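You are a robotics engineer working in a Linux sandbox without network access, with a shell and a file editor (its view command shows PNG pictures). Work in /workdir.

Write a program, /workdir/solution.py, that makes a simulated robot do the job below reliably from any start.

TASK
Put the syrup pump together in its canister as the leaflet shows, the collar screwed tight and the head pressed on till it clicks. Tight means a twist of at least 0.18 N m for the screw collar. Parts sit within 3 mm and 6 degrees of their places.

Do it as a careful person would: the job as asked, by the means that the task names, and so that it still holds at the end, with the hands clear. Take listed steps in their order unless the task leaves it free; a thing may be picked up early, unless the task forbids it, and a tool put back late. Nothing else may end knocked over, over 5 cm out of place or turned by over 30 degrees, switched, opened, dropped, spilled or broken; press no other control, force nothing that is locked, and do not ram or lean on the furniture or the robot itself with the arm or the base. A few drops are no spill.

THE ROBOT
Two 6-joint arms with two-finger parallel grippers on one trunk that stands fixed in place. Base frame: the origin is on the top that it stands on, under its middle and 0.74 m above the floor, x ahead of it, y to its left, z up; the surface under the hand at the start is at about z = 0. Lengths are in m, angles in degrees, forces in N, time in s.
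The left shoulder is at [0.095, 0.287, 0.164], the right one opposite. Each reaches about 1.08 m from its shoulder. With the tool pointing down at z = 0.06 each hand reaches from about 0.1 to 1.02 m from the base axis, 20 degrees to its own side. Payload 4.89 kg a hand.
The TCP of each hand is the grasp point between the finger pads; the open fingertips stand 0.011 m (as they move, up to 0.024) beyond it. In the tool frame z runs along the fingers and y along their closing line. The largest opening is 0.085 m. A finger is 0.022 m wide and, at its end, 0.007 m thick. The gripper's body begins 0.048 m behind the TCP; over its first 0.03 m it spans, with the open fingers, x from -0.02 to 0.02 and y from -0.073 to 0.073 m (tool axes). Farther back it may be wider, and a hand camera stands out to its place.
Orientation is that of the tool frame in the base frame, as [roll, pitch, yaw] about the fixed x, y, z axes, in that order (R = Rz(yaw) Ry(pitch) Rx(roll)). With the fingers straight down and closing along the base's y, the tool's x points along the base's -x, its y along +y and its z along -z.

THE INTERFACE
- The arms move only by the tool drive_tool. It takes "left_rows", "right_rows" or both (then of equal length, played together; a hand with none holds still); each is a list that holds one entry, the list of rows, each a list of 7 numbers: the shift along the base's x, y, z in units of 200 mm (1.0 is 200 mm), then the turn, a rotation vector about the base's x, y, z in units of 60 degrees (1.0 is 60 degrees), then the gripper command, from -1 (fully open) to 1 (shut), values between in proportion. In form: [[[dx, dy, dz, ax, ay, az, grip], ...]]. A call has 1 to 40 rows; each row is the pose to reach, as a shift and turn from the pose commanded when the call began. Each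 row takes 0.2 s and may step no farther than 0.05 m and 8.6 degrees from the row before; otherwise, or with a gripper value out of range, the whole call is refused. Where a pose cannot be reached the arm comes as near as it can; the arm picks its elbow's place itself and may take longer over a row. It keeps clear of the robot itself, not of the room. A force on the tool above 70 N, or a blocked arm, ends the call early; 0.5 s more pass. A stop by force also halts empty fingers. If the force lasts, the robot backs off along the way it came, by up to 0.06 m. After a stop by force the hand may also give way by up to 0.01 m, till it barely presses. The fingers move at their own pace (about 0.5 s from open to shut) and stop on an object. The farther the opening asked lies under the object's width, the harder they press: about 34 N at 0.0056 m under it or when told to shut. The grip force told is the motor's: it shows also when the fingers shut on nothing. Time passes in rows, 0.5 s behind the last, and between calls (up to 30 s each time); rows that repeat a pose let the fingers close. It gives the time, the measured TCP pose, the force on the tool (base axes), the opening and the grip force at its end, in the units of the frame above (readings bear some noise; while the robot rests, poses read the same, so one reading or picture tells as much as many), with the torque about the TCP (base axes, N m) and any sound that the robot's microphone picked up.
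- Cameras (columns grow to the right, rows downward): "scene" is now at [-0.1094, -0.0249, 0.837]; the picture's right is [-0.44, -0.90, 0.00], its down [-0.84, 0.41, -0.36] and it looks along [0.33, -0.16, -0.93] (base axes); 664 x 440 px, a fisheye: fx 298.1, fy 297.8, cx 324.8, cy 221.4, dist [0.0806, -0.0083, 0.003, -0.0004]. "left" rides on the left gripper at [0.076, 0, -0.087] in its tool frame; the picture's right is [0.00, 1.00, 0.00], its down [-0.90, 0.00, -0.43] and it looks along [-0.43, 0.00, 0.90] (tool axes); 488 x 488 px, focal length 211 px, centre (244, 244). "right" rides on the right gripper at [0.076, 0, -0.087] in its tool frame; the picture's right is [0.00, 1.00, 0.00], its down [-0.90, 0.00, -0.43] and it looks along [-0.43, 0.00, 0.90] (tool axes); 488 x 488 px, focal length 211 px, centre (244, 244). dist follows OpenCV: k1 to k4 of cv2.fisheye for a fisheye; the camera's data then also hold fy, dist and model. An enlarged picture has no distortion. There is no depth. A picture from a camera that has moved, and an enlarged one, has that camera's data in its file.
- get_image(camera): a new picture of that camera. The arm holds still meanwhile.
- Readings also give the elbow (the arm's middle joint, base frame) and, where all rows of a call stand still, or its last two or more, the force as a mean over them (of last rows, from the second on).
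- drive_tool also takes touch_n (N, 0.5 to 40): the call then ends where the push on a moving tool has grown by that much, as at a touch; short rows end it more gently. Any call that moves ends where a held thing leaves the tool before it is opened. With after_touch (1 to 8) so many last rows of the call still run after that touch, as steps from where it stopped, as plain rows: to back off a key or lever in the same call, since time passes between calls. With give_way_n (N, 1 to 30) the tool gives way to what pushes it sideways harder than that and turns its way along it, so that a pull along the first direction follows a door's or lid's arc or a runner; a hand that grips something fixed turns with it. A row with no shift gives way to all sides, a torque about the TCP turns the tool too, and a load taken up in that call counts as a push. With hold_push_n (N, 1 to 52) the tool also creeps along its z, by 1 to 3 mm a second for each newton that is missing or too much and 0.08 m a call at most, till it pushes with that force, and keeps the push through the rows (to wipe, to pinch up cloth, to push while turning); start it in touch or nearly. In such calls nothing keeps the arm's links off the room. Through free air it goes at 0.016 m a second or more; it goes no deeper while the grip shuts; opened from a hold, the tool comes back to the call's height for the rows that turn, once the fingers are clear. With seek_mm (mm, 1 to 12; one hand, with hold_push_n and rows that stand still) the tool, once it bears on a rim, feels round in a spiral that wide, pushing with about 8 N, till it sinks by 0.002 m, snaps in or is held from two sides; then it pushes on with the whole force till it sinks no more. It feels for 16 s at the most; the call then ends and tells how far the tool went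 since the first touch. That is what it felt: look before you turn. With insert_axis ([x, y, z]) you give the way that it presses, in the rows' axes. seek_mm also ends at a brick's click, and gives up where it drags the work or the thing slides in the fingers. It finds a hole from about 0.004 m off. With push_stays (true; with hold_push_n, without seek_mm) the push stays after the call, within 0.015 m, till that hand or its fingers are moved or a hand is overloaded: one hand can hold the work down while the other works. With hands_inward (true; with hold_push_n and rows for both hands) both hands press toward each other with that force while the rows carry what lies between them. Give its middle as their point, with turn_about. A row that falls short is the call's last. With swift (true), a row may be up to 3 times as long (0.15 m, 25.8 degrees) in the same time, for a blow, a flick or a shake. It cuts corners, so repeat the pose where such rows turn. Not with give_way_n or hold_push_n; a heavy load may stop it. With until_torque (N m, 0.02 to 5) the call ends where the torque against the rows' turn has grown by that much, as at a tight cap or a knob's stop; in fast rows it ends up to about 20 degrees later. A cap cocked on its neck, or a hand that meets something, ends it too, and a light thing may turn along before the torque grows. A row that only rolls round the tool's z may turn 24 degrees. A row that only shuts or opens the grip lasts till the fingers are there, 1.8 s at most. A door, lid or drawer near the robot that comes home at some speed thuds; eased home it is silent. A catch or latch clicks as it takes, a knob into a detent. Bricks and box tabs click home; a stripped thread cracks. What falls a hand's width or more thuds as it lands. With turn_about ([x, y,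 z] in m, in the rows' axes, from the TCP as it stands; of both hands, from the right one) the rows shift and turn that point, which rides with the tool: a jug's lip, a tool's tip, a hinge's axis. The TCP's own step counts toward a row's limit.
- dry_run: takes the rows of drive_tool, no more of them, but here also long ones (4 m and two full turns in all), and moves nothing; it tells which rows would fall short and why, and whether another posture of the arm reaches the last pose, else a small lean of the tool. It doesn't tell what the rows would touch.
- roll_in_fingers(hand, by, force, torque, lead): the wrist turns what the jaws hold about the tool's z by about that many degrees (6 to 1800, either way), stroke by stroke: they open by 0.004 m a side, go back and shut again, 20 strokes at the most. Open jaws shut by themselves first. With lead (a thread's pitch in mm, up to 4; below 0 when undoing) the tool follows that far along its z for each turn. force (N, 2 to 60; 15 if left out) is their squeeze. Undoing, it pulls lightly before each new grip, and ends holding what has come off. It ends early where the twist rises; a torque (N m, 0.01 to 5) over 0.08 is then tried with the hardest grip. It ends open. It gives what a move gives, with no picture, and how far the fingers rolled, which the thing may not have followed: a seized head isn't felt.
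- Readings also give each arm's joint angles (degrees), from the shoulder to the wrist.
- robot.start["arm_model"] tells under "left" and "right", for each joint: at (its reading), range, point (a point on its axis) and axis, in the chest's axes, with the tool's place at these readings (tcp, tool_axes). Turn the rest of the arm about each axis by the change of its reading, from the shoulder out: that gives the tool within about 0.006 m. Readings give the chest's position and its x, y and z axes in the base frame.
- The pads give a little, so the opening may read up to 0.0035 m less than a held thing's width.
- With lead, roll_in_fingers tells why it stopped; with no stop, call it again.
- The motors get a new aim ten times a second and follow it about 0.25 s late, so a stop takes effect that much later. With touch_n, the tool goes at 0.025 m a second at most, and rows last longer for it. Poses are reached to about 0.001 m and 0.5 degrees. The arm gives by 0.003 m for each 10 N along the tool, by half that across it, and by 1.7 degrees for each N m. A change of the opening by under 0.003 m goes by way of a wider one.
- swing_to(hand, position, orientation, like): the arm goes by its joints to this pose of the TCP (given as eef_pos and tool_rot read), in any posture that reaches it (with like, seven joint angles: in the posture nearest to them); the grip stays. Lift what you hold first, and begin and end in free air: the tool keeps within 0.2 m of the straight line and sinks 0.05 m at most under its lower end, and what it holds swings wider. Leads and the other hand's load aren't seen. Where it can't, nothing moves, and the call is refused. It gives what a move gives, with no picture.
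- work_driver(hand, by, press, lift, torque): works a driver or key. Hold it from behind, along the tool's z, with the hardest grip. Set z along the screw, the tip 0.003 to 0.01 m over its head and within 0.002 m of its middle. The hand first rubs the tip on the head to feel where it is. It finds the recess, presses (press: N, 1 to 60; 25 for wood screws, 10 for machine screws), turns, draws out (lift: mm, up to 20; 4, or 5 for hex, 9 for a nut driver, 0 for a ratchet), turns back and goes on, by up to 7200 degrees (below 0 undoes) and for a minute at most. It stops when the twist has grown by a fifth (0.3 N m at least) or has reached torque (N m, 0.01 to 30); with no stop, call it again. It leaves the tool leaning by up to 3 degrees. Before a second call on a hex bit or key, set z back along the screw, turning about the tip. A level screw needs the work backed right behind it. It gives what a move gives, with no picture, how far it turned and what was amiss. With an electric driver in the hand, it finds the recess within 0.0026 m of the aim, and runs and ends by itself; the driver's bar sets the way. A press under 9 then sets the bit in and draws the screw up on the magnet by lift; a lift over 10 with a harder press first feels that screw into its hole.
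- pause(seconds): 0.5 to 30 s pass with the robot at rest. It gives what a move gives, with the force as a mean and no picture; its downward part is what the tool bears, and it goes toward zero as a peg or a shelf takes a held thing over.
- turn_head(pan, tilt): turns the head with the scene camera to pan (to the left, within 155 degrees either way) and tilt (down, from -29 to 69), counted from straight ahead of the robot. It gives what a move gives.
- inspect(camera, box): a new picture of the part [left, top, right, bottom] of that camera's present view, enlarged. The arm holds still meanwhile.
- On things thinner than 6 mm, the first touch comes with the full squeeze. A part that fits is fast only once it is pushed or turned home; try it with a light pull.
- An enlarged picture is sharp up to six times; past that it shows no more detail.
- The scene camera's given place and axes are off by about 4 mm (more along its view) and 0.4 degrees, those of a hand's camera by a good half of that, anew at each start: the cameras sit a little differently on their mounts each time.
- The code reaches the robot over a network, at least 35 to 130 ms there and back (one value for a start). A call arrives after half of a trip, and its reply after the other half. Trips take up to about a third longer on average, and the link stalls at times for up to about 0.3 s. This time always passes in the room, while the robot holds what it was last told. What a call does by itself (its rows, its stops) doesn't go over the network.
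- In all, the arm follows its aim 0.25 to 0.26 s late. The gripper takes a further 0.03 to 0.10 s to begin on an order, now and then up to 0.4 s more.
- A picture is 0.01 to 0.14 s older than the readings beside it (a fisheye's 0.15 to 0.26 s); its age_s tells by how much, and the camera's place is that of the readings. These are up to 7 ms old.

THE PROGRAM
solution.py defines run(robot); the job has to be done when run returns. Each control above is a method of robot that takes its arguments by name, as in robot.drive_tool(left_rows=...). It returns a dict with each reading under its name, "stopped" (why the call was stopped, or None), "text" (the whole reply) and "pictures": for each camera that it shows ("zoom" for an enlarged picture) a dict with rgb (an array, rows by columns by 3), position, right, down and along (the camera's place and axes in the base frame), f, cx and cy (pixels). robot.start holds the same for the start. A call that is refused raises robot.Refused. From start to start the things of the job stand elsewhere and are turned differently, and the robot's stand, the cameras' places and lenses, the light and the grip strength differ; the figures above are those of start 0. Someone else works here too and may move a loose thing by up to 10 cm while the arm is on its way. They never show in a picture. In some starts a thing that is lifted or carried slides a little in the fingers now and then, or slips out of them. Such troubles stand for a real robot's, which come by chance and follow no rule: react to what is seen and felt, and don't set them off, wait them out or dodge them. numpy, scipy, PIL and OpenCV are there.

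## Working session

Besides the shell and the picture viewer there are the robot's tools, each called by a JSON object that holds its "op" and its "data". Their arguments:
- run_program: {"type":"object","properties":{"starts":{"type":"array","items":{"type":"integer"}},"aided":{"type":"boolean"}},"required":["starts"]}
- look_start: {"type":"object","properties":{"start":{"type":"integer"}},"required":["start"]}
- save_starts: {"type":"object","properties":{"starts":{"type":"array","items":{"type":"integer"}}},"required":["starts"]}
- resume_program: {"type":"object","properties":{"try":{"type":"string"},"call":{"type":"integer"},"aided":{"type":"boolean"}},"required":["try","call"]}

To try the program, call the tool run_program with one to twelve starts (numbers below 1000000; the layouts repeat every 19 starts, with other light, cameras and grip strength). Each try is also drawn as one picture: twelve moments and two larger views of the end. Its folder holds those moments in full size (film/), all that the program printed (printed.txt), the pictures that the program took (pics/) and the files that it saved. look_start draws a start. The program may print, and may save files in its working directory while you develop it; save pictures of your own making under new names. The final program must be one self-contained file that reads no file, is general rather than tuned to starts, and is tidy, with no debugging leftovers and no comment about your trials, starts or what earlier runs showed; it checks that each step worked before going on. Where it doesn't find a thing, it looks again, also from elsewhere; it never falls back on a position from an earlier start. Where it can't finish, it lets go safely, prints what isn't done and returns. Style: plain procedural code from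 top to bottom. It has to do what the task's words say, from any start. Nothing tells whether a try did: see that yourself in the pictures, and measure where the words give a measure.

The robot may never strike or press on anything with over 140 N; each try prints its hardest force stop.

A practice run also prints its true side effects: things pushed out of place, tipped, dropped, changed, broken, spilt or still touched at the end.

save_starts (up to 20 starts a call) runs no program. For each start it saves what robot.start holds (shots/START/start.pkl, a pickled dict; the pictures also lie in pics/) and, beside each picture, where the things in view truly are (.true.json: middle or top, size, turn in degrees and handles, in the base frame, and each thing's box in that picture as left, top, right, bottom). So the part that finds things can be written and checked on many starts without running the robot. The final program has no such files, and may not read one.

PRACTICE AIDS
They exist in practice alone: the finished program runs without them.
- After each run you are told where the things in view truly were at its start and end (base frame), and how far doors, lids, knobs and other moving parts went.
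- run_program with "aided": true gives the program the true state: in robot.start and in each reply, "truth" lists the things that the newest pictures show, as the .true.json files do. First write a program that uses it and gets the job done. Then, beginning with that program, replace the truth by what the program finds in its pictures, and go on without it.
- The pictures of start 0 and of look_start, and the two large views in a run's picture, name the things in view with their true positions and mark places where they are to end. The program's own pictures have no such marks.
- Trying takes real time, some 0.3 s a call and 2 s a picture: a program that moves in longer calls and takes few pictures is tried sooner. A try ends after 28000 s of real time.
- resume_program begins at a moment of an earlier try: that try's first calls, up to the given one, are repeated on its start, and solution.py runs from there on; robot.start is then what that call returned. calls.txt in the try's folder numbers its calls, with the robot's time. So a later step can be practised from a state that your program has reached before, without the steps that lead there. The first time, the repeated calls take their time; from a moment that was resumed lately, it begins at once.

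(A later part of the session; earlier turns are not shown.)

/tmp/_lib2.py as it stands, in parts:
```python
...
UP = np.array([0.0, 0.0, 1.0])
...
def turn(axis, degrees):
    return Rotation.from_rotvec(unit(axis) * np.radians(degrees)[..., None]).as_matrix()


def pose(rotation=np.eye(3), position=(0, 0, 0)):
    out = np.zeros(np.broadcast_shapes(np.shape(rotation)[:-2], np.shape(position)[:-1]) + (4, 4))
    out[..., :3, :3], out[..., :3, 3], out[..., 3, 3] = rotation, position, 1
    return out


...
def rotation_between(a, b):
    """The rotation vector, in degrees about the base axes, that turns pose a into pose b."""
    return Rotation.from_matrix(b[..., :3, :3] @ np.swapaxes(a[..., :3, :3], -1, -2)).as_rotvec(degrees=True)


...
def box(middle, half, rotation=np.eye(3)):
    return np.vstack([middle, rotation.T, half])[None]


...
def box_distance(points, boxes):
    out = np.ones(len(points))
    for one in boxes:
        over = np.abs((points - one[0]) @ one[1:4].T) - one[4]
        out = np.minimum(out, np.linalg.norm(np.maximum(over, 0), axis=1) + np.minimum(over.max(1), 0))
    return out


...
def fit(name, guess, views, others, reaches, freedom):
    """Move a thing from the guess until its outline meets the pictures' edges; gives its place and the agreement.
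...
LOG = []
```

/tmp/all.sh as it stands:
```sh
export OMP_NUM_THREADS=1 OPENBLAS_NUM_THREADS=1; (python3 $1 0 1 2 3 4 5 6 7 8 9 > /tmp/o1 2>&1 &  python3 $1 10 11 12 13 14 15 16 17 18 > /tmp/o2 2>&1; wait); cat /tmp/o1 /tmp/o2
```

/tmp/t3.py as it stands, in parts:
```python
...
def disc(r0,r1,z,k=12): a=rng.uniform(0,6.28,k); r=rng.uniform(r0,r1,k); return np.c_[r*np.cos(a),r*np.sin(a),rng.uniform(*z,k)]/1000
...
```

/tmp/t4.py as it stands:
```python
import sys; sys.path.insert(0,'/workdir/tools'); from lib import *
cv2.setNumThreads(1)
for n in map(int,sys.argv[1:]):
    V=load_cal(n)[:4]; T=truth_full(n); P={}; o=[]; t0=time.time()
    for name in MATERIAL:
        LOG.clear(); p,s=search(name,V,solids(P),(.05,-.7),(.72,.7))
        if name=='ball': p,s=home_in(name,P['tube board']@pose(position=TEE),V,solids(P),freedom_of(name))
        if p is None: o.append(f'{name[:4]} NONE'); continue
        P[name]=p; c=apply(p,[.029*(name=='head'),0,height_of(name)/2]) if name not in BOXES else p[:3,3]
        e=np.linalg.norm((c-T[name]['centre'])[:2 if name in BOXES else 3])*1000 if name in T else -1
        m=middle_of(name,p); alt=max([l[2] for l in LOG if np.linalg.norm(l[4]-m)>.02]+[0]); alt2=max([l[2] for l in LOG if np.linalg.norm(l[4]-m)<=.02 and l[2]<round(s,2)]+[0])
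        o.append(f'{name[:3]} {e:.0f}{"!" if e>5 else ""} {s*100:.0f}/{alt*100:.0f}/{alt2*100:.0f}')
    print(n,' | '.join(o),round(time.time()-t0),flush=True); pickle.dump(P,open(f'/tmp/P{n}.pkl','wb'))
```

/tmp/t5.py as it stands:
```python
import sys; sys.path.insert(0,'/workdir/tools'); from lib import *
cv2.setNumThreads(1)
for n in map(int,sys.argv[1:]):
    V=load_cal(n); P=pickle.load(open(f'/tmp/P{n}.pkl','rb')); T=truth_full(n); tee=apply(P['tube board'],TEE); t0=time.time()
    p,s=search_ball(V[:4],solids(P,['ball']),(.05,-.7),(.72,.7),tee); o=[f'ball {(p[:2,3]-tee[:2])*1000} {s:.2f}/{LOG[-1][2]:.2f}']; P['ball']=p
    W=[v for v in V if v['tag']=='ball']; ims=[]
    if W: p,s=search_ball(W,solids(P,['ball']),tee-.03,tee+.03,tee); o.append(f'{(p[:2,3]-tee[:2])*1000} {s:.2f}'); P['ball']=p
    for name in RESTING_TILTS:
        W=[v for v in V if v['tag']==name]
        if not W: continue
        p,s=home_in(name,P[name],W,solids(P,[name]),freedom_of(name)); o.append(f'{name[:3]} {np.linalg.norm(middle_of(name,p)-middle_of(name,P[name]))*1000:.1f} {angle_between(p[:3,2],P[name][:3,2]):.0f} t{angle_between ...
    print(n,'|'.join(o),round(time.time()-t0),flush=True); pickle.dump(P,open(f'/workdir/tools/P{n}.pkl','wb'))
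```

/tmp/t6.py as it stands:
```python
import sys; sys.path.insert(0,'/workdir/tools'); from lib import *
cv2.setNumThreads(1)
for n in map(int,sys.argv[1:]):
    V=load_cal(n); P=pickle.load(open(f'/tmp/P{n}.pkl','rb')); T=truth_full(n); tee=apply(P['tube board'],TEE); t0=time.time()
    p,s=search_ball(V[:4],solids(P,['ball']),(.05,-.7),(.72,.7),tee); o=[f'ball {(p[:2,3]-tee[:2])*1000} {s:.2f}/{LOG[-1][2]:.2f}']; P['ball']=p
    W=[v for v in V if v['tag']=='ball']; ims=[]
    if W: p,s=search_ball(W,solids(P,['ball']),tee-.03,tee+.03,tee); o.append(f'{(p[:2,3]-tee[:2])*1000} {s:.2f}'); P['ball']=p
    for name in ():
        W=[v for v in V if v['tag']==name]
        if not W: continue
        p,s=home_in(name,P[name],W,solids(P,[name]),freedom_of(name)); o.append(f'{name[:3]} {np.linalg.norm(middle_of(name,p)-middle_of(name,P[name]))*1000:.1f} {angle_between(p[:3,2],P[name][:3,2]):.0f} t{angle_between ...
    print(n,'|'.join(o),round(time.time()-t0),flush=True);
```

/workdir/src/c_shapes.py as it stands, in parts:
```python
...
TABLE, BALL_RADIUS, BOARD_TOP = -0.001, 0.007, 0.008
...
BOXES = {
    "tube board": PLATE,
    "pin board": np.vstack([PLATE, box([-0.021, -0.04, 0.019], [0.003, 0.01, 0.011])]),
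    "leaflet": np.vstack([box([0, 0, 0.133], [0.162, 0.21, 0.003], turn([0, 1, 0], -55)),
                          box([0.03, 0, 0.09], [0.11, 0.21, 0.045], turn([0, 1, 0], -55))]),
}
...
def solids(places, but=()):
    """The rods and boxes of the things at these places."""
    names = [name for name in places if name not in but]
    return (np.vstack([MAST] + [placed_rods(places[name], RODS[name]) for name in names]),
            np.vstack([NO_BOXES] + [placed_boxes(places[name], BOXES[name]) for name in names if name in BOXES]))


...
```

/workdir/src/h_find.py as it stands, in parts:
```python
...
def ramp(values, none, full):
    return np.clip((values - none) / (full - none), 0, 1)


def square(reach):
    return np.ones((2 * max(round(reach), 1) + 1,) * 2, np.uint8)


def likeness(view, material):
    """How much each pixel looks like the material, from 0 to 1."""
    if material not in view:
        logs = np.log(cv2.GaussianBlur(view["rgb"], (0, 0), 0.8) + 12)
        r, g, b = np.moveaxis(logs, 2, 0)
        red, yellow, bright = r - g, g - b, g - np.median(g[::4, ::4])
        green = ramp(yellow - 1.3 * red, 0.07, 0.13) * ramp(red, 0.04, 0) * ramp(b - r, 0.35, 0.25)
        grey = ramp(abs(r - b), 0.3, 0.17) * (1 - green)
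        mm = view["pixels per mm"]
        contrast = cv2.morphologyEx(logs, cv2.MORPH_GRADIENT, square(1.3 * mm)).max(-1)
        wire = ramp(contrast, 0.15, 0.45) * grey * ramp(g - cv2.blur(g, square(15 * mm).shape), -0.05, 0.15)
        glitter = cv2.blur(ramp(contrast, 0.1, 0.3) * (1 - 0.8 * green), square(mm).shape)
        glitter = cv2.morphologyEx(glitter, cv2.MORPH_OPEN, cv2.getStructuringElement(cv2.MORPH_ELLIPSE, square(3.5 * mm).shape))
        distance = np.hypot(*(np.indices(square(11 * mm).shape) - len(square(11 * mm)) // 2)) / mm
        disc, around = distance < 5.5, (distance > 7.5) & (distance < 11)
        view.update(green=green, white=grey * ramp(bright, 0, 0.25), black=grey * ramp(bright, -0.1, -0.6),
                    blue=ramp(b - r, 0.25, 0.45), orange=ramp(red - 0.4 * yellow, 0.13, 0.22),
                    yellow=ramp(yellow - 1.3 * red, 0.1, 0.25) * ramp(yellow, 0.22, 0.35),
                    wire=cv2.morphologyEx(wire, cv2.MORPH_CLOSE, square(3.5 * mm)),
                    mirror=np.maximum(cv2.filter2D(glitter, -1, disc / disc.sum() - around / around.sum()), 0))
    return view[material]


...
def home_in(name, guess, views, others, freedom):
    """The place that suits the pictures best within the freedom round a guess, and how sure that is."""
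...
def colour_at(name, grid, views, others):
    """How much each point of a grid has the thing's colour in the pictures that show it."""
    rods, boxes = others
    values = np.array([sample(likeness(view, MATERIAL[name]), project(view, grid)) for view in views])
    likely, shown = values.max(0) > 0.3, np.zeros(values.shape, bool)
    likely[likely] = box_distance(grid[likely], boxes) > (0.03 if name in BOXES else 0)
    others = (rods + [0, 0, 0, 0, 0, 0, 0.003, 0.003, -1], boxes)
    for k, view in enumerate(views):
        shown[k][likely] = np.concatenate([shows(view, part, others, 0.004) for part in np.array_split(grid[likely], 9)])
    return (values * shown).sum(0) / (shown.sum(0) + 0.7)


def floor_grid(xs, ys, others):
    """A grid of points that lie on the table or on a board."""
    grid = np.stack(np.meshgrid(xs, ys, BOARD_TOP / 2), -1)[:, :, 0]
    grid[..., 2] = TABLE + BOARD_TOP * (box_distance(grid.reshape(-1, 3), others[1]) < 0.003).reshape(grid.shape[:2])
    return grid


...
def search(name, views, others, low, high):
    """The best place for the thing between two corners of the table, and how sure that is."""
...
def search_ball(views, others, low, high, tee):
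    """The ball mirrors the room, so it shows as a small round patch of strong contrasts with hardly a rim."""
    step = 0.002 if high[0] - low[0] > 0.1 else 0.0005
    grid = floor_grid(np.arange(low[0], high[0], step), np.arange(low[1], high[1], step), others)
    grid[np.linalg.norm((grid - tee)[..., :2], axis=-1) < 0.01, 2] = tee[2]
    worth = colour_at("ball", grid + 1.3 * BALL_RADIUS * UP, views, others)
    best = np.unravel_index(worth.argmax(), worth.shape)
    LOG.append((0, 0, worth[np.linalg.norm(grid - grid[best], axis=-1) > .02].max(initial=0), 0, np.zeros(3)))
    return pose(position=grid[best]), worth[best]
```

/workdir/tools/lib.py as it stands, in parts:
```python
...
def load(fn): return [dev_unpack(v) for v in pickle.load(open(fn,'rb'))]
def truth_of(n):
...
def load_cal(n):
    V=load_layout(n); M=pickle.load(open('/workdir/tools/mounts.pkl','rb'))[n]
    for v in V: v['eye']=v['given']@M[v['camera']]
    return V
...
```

View /tmp/a.png

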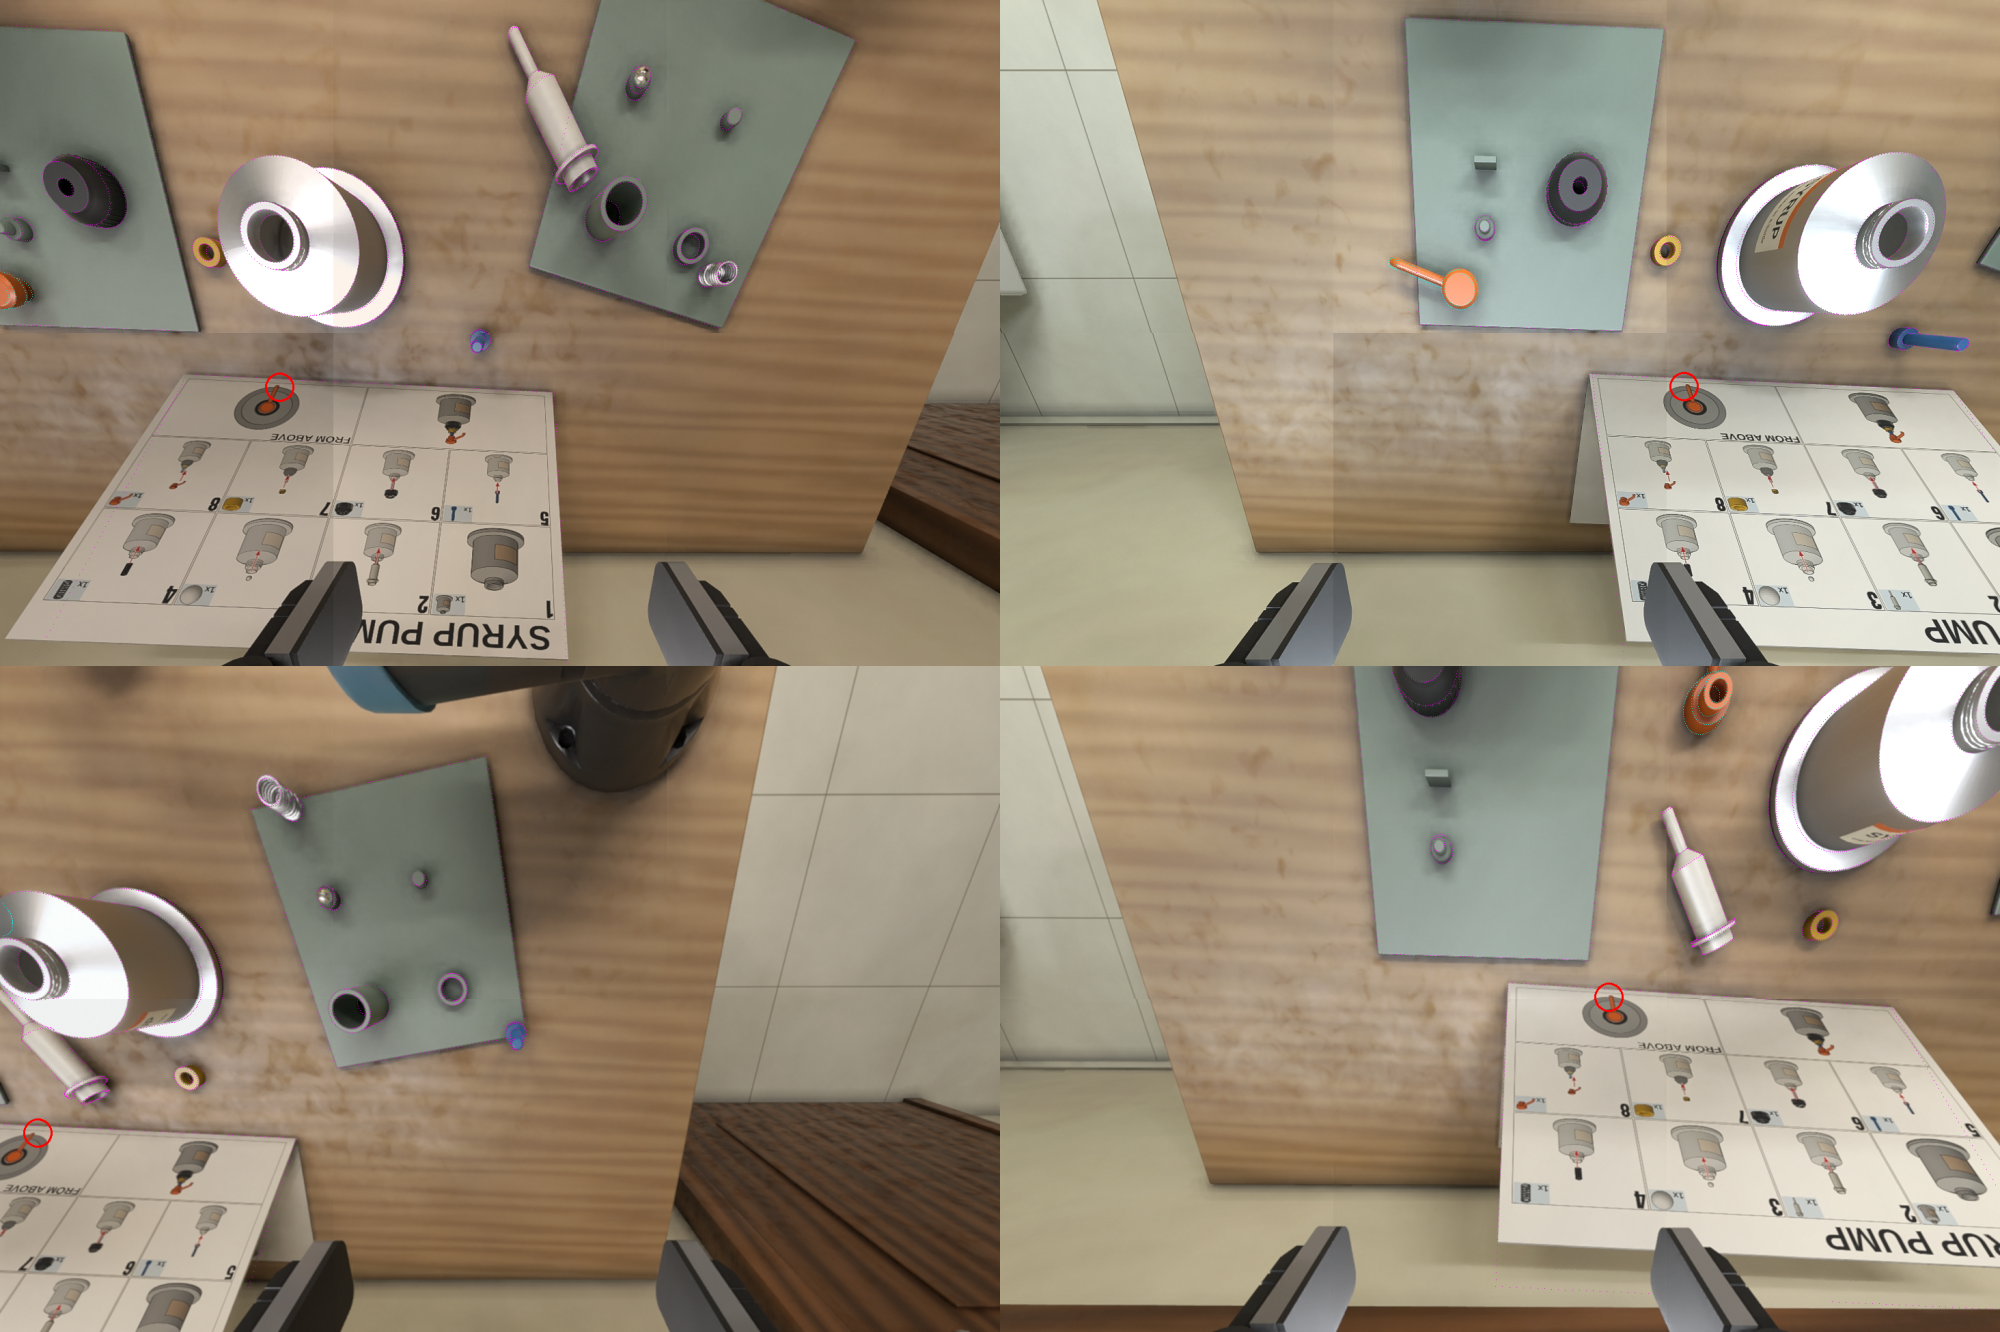

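```bash
cd /workdir; python3 - <<'E'
s=open('src/c_shapes.py').read()
a=s.index('    "leaflet": np.vstack([box('); b=s.index('}',a)
s=s[:a]+'''    "leaflet": np.vstack([box([-0.027, 0, 0.1315], [0.149, 0.21, 0.002], turn([0, 1, 0], -62)),
                          box([0.068, 0, 0.1315], [0.135, 0.21, 0.002], turn([0, 1, 0], 78)),
                          box([0.02, 0, 0.06], [0.05, 0.21, 0.06])]),
'''+s[b:]
open('src/c_shapes.py','w').write(s)
s=open('src/h_find.py').read()
s=s.replace("> (0.03 if name in BOXES else 0)","> (0.03 if name in BOXES else 0.003)")
s=s.replace('''    grid[..., 2] = TABLE + BOARD_TOP * (box_distance(grid.reshape(-1, 3), others[1]) < 0.003).reshape(grid.shape[:2])''','''    plates = others[1][others[1][:, 0, 2] < BOARD_TOP]
    grid[..., 2] = TABLE + BOARD_TOP * (box_distance(grid.reshape(-1, 3), plates) < 0.003).reshape(grid.shape[:2])''')
s=s.replace("square(3.5 * mm).shape))\n","square(3 * mm).shape))\n")
open('src/h_find.py','w').write(s)
import sys; sys.path.insert(0,'/workdir/tools'); from lib import *
for n in range(19):
    V=load_cal(n); P=pickle.load(open(f'/workdir/tools/P{n}.pkl','rb')); T=truth_of(n)['leaflet']
    g=pose(turn(UP,T['yaw']+90),[*T['centre'][:2],0]); p,a=fit('leaflet',g,V[:4],solids({}),[.01,.006,.004,.002,.002],[.01,.01,.002,.01,5,3])
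    if n%3==0: print(n,(p-g)[:3,3]*1000,rotation_between(g,p),round(a,2))
    for d in ('/tmp','/workdir/tools'): P=pickle.load(open(f'{d}/P{n}.pkl','rb')); P['leaflet']=p; pickle.dump(P,open(f'{d}/P{n}.pkl','wb'))
E
bash /tmp/all.sh /tmp/t6.py | paste - -
```

```text
0 [ 1.7 -0.6  0.9] [0.  2.5 0.5] 0.71
3 [ 1.7 -0.9  0.5] [0.  2.6 0.5] 0.75
6 [0.6 0.4 0.9] [0.  2.6 0.1] 0.83
9 [ 1.4 -0.4 -1. ] [0.  2.1 0.5] 0.64
12 [2.7 0.2 0.7] [-0.   2.2  0.2] 0.66
15 [ 2.5 -0.1  0.3] [0.  2.7 0.4] 0.83
18 [2.9 2.4 1.2] [0.  2.3 0.3] 0.67
0 ball [0.6 0.1] 0.55/0.40|[-1.  0.] 0.57 1	1 ball [ 0.9 -0.3] 0.52/0.38|[-1.  1.] 0.53 1
2 ball [-1.  -0.7] 0.55/0.39|[-1.  0.] 0.52 1	3 ball [-0.8 -0.7] 0.55/0.38|[-1.5  0. ] 0.53 1
4 ball [ 1.1 -1.5] 0.45/0.38|[-0.5  0. ] 0.57 1	5 ball [344.6 395.8] 0.42/0.40|[0.5 0.5] 0.57 1
6 ball [-0.8 -0.4] 0.47/0.41|[ 0.5 -0.5] 0.51 1	7 ball [-0.4 -1.7] 0.47/0.34 1
8 ball [-0.   0.2] 0.50/0.35|[-0.5 -0.5] 0.49 1	9 ball [-0.5 -0.2] 0.49/0.40|[-1.  -0.5] 0.43 1
10 ball [-2.2  0.4] 0.41/0.35|[0. 0.] 0.55 2	11 ball [ 0.8 -1.4] 0.51/0.38|[ 0.  -1.5] 0.31 1
12 ball [-1.3  0.3] 0.45/0.39|[-1.   0.5] 0.51 1	13 ball [-1.8  0.3] 0.54/0.33|[-3.   0.5] 0.54 1
14 ball [ 0.9 -1.9] 0.43/0.38|[-2. -1.] 0.51 1	15 ball [-0.4 -1.1] 0.44/0.36|[-1.5 -0.5] 0.33 1
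16 ball [ 0.5 -1.7] 0.57/0.37 1	17 ball [-0.3 -0.5] 0.56/0.37|[-1. -1.] 0.50 1
18 ball [-0.4 -1.3] 0.51/0.34|[0.5 0. ] 0.55 1	
```

```bash
cd /workdir; python3 - <<'E'
s=open('src/c_shapes.py').read()
s=s.replace("box([-0.027, 0, 0.1315], [0.149, 0.21, 0.002], turn([0, 1, 0], -62))","box([-0.024, 0, 0.133], [0.153, 0.21, 0.002], turn([0, 1, 0], -60))").replace("box([0.068, 0, 0.1315], [0.135, 0.21, 0.002], turn([0, 1, 0], 78))","box([0.074, 0, 0.133], [0.135, 0.21, 0.002], turn([0, 1, 0], 80))")
open('src/c_shapes.py','w').write(s)
s=open('src/h_find.py').read()
a=s.index('        wire = ramp('); b=s.index('        distance = np.hypot')
s=s[:a]+'''        shine = grey * ramp(g - cv2.blur(g, square(15 * mm).shape), -0.05, 0.15)
        wire = ramp(contrast, 0.15, 0.45) * shine
        glitter = ramp(contrast, 0.1, 0.3) * (1 - 0.7 * green)
'''+s[b:]
s=s.replace("mirror=np.maximum(cv2.filter2D(glitter, -1, disc / disc.sum() - around / around.sum()), 0))","mirror=np.maximum(patch, 0) * ramp(cv2.filter2D(shine, -1, disc / disc.sum()), 0.05, 0.25))")
s=s.replace("        view.update(green","        patch = cv2.filter2D(glitter, -1, disc / disc.sum() - around / around.sum())\n        view.update(green")
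s=s.replace("LOG.append((0, 0, worth[np.linalg.norm(grid - grid[best], axis=-1) > .02].max(initial=0), 0, np.zeros(3)))","far = worth * (np.linalg.norm(grid - grid[best], axis=-1) > .02); LOG.append((0, 0, far.max(), 0, grid[np.unravel_index(far.argmax(), far.shape)]))")
open('src/h_find.py','w').write(s)
s=open('/tmp/t6.py').read().replace("{LOG[-1][2]:.2f}'","{LOG[-1][2]:.2f} {min((round(np.linalg.norm((LOG[-1][4]-q[:3,3])[:2])*1000),k[:3]) for k,q in P.items())}'"); open('/tmp/t6.py','w').write(s)
E
bash /tmp/all.sh /tmp/t6.py | paste - -
```

```text
0 ball [ 0.6 -1.9] 0.55/0.32 (72, 'can')|[-1.   0.5] 0.54 2	1 ball [ 0.9 -0.3] 0.49/0.34 (447, 'spr')|[-1.5  1. ] 0.44 1
2 ball [-1.  -0.7] 0.55/0.28 (29, 'col')|[-1.   0.5] 0.50 1	3 ball [-0.8 -0.7] 0.54/0.42 (72, 'can')|[-1.5  0.5] 0.49 1
4 ball [ 1.1 -1.5] 0.44/0.32 (72, 'can')|[-1.  0.] 0.52 1	5 ball [ 0.6 -2.2] 0.41/0.33 (72, 'can')|[0.5 1. ] 0.54 2
6 ball [-0.8 -0.4] 0.47/0.29 (228, 'lea')|[ 0.5 -0.5] 0.48 2	7 ball [-0.4 -1.7] 0.47/0.32 (452, 'spr') 1
8 ball [-2.   0.2] 0.48/0.30 (501, 'tub')|[-0.5 -0.5] 0.50 1	9 ball [-0.5 -0.2] 0.51/0.36 (72, 'can')|[-1.5  0. ] 0.44 1
10 ball [ 1.8 -1.6] 0.45/0.36 (226, 'lea')|[-0.5  0.5] 0.50 2	11 ball [ 0.8 -1.4] 0.52/0.30 (72, 'can')|[ 0.  -1.5] 0.38 2
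12 ball [-1.3  0.3] 0.45/0.33 (72, 'can')|[-1.  1.] 0.46 1	13 ball [-1.8  0.3] 0.53/0.33 (72, 'can')|[-3.   0.5] 0.56 2
14 ball [ 0.9 -1.9] 0.40/0.34 (447, 'bar')|[-2. -1.] 0.47 1	15 ball [-0.4 -1.1] 0.49/0.30 (228, 'lea')|[-1.5  0. ] 0.47 1
16 ball [-1.5 -1.7] 0.53/0.30 (72, 'can') 2	17 ball [-0.3 -0.5] 0.53/0.35 (72, 'can')|[-1. -1.] 0.50 2
18 ball [-0.4 -1.3] 0.51/0.35 (3, 'bar')|[0.5 0.5] 0.50 1	
```

```bash
cd /workdir; ls; wc -l src/*; cat src/a_base.py src/b_solid.py src/c_shapes.py
```

```text
old
pics
runs
shots
solution.py
src
start0
tools
Head: 'heard: snap' at ~13-15N, head bottom z .198 (top .227); plunger doesn't compress; fingers slide on head at ~30N. Ring r12 seat .162-.176. Joint6 range +-175. 011_start0 call 310 = head hovering.
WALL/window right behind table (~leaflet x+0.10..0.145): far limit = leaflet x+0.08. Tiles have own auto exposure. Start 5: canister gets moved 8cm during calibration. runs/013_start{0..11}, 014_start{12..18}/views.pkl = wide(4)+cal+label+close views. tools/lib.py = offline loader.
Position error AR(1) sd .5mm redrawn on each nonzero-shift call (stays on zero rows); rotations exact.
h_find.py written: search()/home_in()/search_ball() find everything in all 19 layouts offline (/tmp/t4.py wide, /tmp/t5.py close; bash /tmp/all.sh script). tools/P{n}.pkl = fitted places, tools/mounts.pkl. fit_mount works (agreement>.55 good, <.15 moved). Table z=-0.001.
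   56 src/a_base.py
   94 src/b_solid.py
   75 src/c_shapes.py
  109 src/d_arm.py
  109 src/dev_phys.py
   30 src/dev_tools.py
  161 src/e_move.py
  110 src/f_see.py
  110 src/g_fit.py
  206 src/h_find.py
 1060 total
"""Puts the syrup pump together in its canister: barrel, ball, spring, plunger, collar, ring, head."""

from functools import lru_cache
from types import SimpleNamespace

import cv2
import numpy as np
from scipy.sparse.csgraph import dijkstra
from scipy.spatial.distance import cdist
from scipy.spatial.transform import Rotation

UP = np.array([0.0, 0.0, 1.0])
SIDE = {"left": 1.0, "right": -1.0}
OTHER = {"left": "right", "right": "left"}
POINT_DOWN = np.diag([-1.0, 1.0, -1.0])


# ---------------------------------------------------------------- poses (4 x 4 matrices)

def unit(v):
    v = np.asarray(v, float)
    return v / np.maximum(np.linalg.norm(v, axis=-1, keepdims=True), 1e-12)


def turn(axis, degrees):
    return Rotation.from_rotvec(unit(axis) * np.radians(degrees)[..., None]).as_matrix()


def pose(rotation=np.eye(3), position=(0, 0, 0)):
    out = np.zeros(np.broadcast_shapes(np.shape(rotation)[:-2], np.shape(position)[:-1]) + (4, 4))
    out[..., :3, :3], out[..., :3, 3], out[..., 3, 3] = rotation, position, 1
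    return out


def shifted(place, shift):
    return pose(position=shift) @ place


def apply(place, points):
    shift = place[:3, 3] if place.ndim == 2 else place[:, None, :3, 3]
    return np.asarray(points) @ np.swapaxes(place[..., :3, :3], -1, -2) + shift


def rotation_between(a, b):
    """The rotation vector, in degrees about the base axes, that turns pose a into pose b."""
    return Rotation.from_matrix(b[..., :3, :3] @ np.swapaxes(a[..., :3, :3], -1, -2)).as_rotvec(degrees=True)


def angle_between(a, b):
    return np.degrees(np.arccos(np.clip((unit(a) * unit(b)).sum(-1), -1, 1)))


def across(axis):
    """Two unit vectors square to the axis and to each other."""
    first = unit(np.cross(axis, UP if abs(axis[2]) < 0.9 else [1.0, 0, 0]))
    return first, np.cross(axis, first)


# ---------------------------------------------------------------- solids
# A rod is a row (end, end, radius, radius, bore); a box is the rows (middle, three axes, half sizes).

def lathe(*rows):
    """Rods along z from rows of (from, to, first radius, last radius, bore radius) in mm."""
    return np.array([[0, 0, a, 0, 0, b, r0, r1, bore] for a, b, r0, r1, bore in rows]) / 1000


def placed_rods(place, rods):
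    return np.hstack([apply(place, rods[:, :3]), apply(place, rods[:, 3:6]), rods[:, 6:]])


def box(middle, half, rotation=np.eye(3)):
    return np.vstack([middle, rotation.T, half])[None]


def placed_boxes(place, boxes):
    return np.concatenate([apply(place, boxes[:, :1]), boxes[:, 1:4] @ place[:3, :3].T, boxes[:, 4:]], axis=1)


def rod_distance(points, rods):
    span = rods[:, 3:6] - rods[:, :3]
    length, axis = np.linalg.norm(span, axis=1), unit(span)
    height = points @ axis.T - (rods[:, :3] * axis).sum(1)
    off = np.sqrt(np.maximum(cdist(points, rods[:, :3], "sqeuclidean") - height ** 2, 0))
    widening = rods[:, 7] - rods[:, 6]
    share = np.clip((height * length + (off - rods[:, 6]) * widening) / (length ** 2 + widening ** 2), 0, 1)
    to_wall = np.hypot(height - share * length, off - rods[:, 6] - share * widening)
    to_end = np.maximum(-height, height - length)
    within = off < rods[:, 6] + np.clip(height / length, 0, 1) * widening
    return np.where(within, np.maximum(to_end, -to_wall), to_wall).min(1, initial=1.0)


def box_distance(points, boxes):
    out = np.ones(len(points))
    for one in boxes:
        over = np.abs((points - one[0]) @ one[1:4].T) - one[4]
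        out = np.minimum(out, np.linalg.norm(np.maximum(over, 0), axis=1) + np.minimum(over.max(1), 0))
    return out


def boxes_hide(points, eye, boxes, grow=0.0):
    """Which points have a box between them and the eye."""
    hidden = np.zeros(len(points), bool)
    for one in boxes:
        start, way = (points - one[0]) @ one[1:4].T, (eye - points) @ one[1:4].T + 1e-12
        ends = np.stack([(-one[4] - grow - start) / way, (one[4] + grow - start) / way])
        hidden |= np.maximum(ends.min(0).max(1), 0) < np.minimum(ends.max(0).min(1), 1)
    return hidden


def rods_hide(points, eye, rods, grow=0.0):
    """Which points have a rod between them and the eye."""
    span = rods[:, 3:6] - rods[:, :3]
    length, axis = np.linalg.norm(span, axis=1), unit(span)
    start, way = points[:, None] - rods[:, :3], (eye - points)[:, None]
    h0, dh = (start * axis).sum(-1), (way * axis).sum(-1) + 1e-12
    ends = np.stack([(-grow - h0) / dh, (length + grow - h0) / dh])
    near, far = np.maximum(ends.min(0), 0), np.minimum(ends.max(0), 1)
    p, dp = start - h0[..., None] * axis, way - dh[..., None] * axis
    slope = (rods[:, 7] - rods[:, 6]) / length
    r, dr = rods[:, 6] + grow + slope * h0, slope * dh
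    closest = -((p * dp).sum(-1) - r * dr) / ((dp * dp).sum(-1) - dr * dr + 1e-15)
    s = np.stack([near, far, np.clip(closest, near, far)])
    off = np.linalg.norm(p + s[..., None] * dp, axis=-1)
    return ((near < far) & (off < r + s * dr).any(0) & (off > rods[:, 8] - grow).any(0)).any(1)


def rod_outline(rods, eye, spacing):
    """Points and tangents of the rims and side lines of rods that show from the eye."""
    points, tangents = [], []
    for rod in rods:
        a, b, (r0, r1, bore) = rod[:3], rod[3:6], rod[6:]
        length, axis = np.linalg.norm(b - a), unit(b - a)
        u, v = across(axis)
        for centre, radius in ((a, r0), (b, r1), (a, bore), (b, bore)):
            angles = np.linspace(0, 2 * np.pi, int(2 * np.pi * radius / spacing), endpoint=False)[:, None]
            points.append(centre + radius * (np.cos(angles) * u + np.sin(angles) * v))
            tangents.append(np.cos(angles) * v - np.sin(angles) * u)
        height = (eye - a) @ axis
        aside = eye - a - height * axis
        cosine = (r0 + (r1 - r0) * height / length) / (np.linalg.norm(aside) + 1e-9)
        for sign in (-1, 1) if abs(cosine) < 1 else ():
            out = cosine * unit(aside) + sign * np.sqrt(1 - cosine ** 2) * np.cross(axis, unit(aside))
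            line = b + r1 * out - a - r0 * out
            count = int(np.linalg.norm(np.cross(line, unit(eye - a))) / spacing + 0.5)
            points.append(a + r0 * out + (np.arange(count)[:, None] + 0.5) / max(count, 1) * line)
            tangents.append(np.tile(unit(line), (count, 1)))
    points, tangents = np.vstack(points), np.vstack(tangents)
    _, first = np.unique(np.round(points, 6), axis=0, return_index=True)
    shown = first[~rods_hide(points[first], eye, rods, -5e-5)]
    return points[shown], tangents[shown]


# ---------------------------------------------------------------- the things of the job
# Each stands on its own origin with z up. The canister's label and the head's spout face along x.

NO_RODS, NO_BOXES = np.zeros((0, 9)), np.zeros((0, 5, 3))
TABLE, BALL_RADIUS, BOARD_TOP = -0.001, 0.007, 0.008
TEE = np.array([-0.04, -0.06, 0.02])


def post(x, y, top, radius, bore=0):
    return np.array([[x, y, 1000 * BOARD_TOP, x, y, top, radius, radius, bore]]) / 1000


def pipe(radius, *points):
    return np.array([[*a, *b, radius, radius, 0] for a, b in zip(points, points[1:])]) / 1000


RODS = {
    "canister": lathe((0, 12, 69.5, 69.5, 0), (12, 112, 55, 55, 0), (112, 126.6, 55, 21.3, 0), (126.6, 143, 21.3, 21.3, 16.65)),
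    "barrel": lathe((0, 2, 3.3, 5, 0), (2, 38, 5, 5, 0), (38, 50, 5, 14.5, 0), (50, 115, 14.5, 14.5, 0),
                    (115, 118, 20.5, 20.5, 0), (118, 130, 14.5, 14.5, 12.4)),
    "ball": lathe((0, 4, 3, 7, 0), (4, 10, 7, 7, 0), (10, 14, 7, 3, 0)),
    "spring": lathe((0, 42, 10, 10, 8)),
    "plunger": lathe((0, 2, 9.4, 11, 0), (2, 14, 11, 11, 0), (14, 74.7, 6, 6, 0), (74.7, 76, 6, 4.6, 0)),
    "collar": lathe((0, 19, 26.7, 26.7, 23.1), (19, 33, 26.7, 19, 6.7)),
    "ring": lathe((0, 14, 13, 13, 7.5)),
    "head": np.vstack([lathe((0, 12.3, 10.9, 10.9, 7.1), (12.3, 25.3, 16, 17.8, 0), (25.3, 29, 17.8, 14.4, 0)),
                       pipe(4.3, (15, 0, 20.3), (64, 0, 18), (69, 0, 12.2), (71.5, 0, 6))]),
    "tube board": np.vstack([post(60, -50, 83, 19, 15), post(60, 40, 20, 15, 11.6), post(-40, 30, 22, 5.5),
                             post(-40, -60, 22, 9)]),
    "pin board": np.vstack([post(30, -40, 20, 10), post(30, -40, 34, 5)]),
    "leaflet": NO_RODS,
}
PLATE = box([0, 0, BOARD_TOP / 2], [0.12, 0.11, BOARD_TOP / 2])
BOXES = {
    "tube board": PLATE,
    "pin board": np.vstack([PLATE, box([-0.021, -0.04, 0.019], [0.003, 0.01, 0.011])]),
    "leaflet": np.vstack([box([-0.024, 0, 0.133], [0.153, 0.21, 0.002], turn([0, 1, 0], -60)),
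                          box([0.074, 0, 0.133], [0.135, 0.21, 0.002], turn([0, 1, 0], 80)),
                          box([0.02, 0, 0.06], [0.05, 0.21, 0.06])]),
}


def height_of(name):
    return RODS[name][:, [2, 5]].max(initial=0)


def middle_of(name, place):
    return apply(place, [0, 0, height_of(name) / 2])


def solids(places, but=()):
    """The rods and boxes of the things at these places."""
    names = [name for name in places if name not in but]
    return (np.vstack([MAST] + [placed_rods(places[name], RODS[name]) for name in names]),
            np.vstack([NO_BOXES] + [placed_boxes(places[name], BOXES[name]) for name in names if name in BOXES]))


def load_spheres(name, place):
    spheres = []
    for rod in placed_rods(place, RODS[name]):
        count = int(np.linalg.norm(rod[3:6] - rod[:3]) / 0.012) + 1
        spheres += [[*(rod[:3] + (rod[3:6] - rod[:3]) * (k + 0.5) / count), max(rod[6:8])] for k in range(count)]
    return np.array(spheres)


def load_rims(name):
    """Points round the rims of a thing."""
    angles = np.radians(np.arange(0, 360, 15))[:, None]
    rims = []
    for rod in RODS[name]:
        u, v = across(unit(rod[3:6] - rod[:3]))
        rims += [centre + radius * (np.cos(angles) * u + np.sin(angles) * v) for centre, radius in ((rod[:3], rod[6]), (rod[3:6], rod[7]))]
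    return np.vstack(rims)
```

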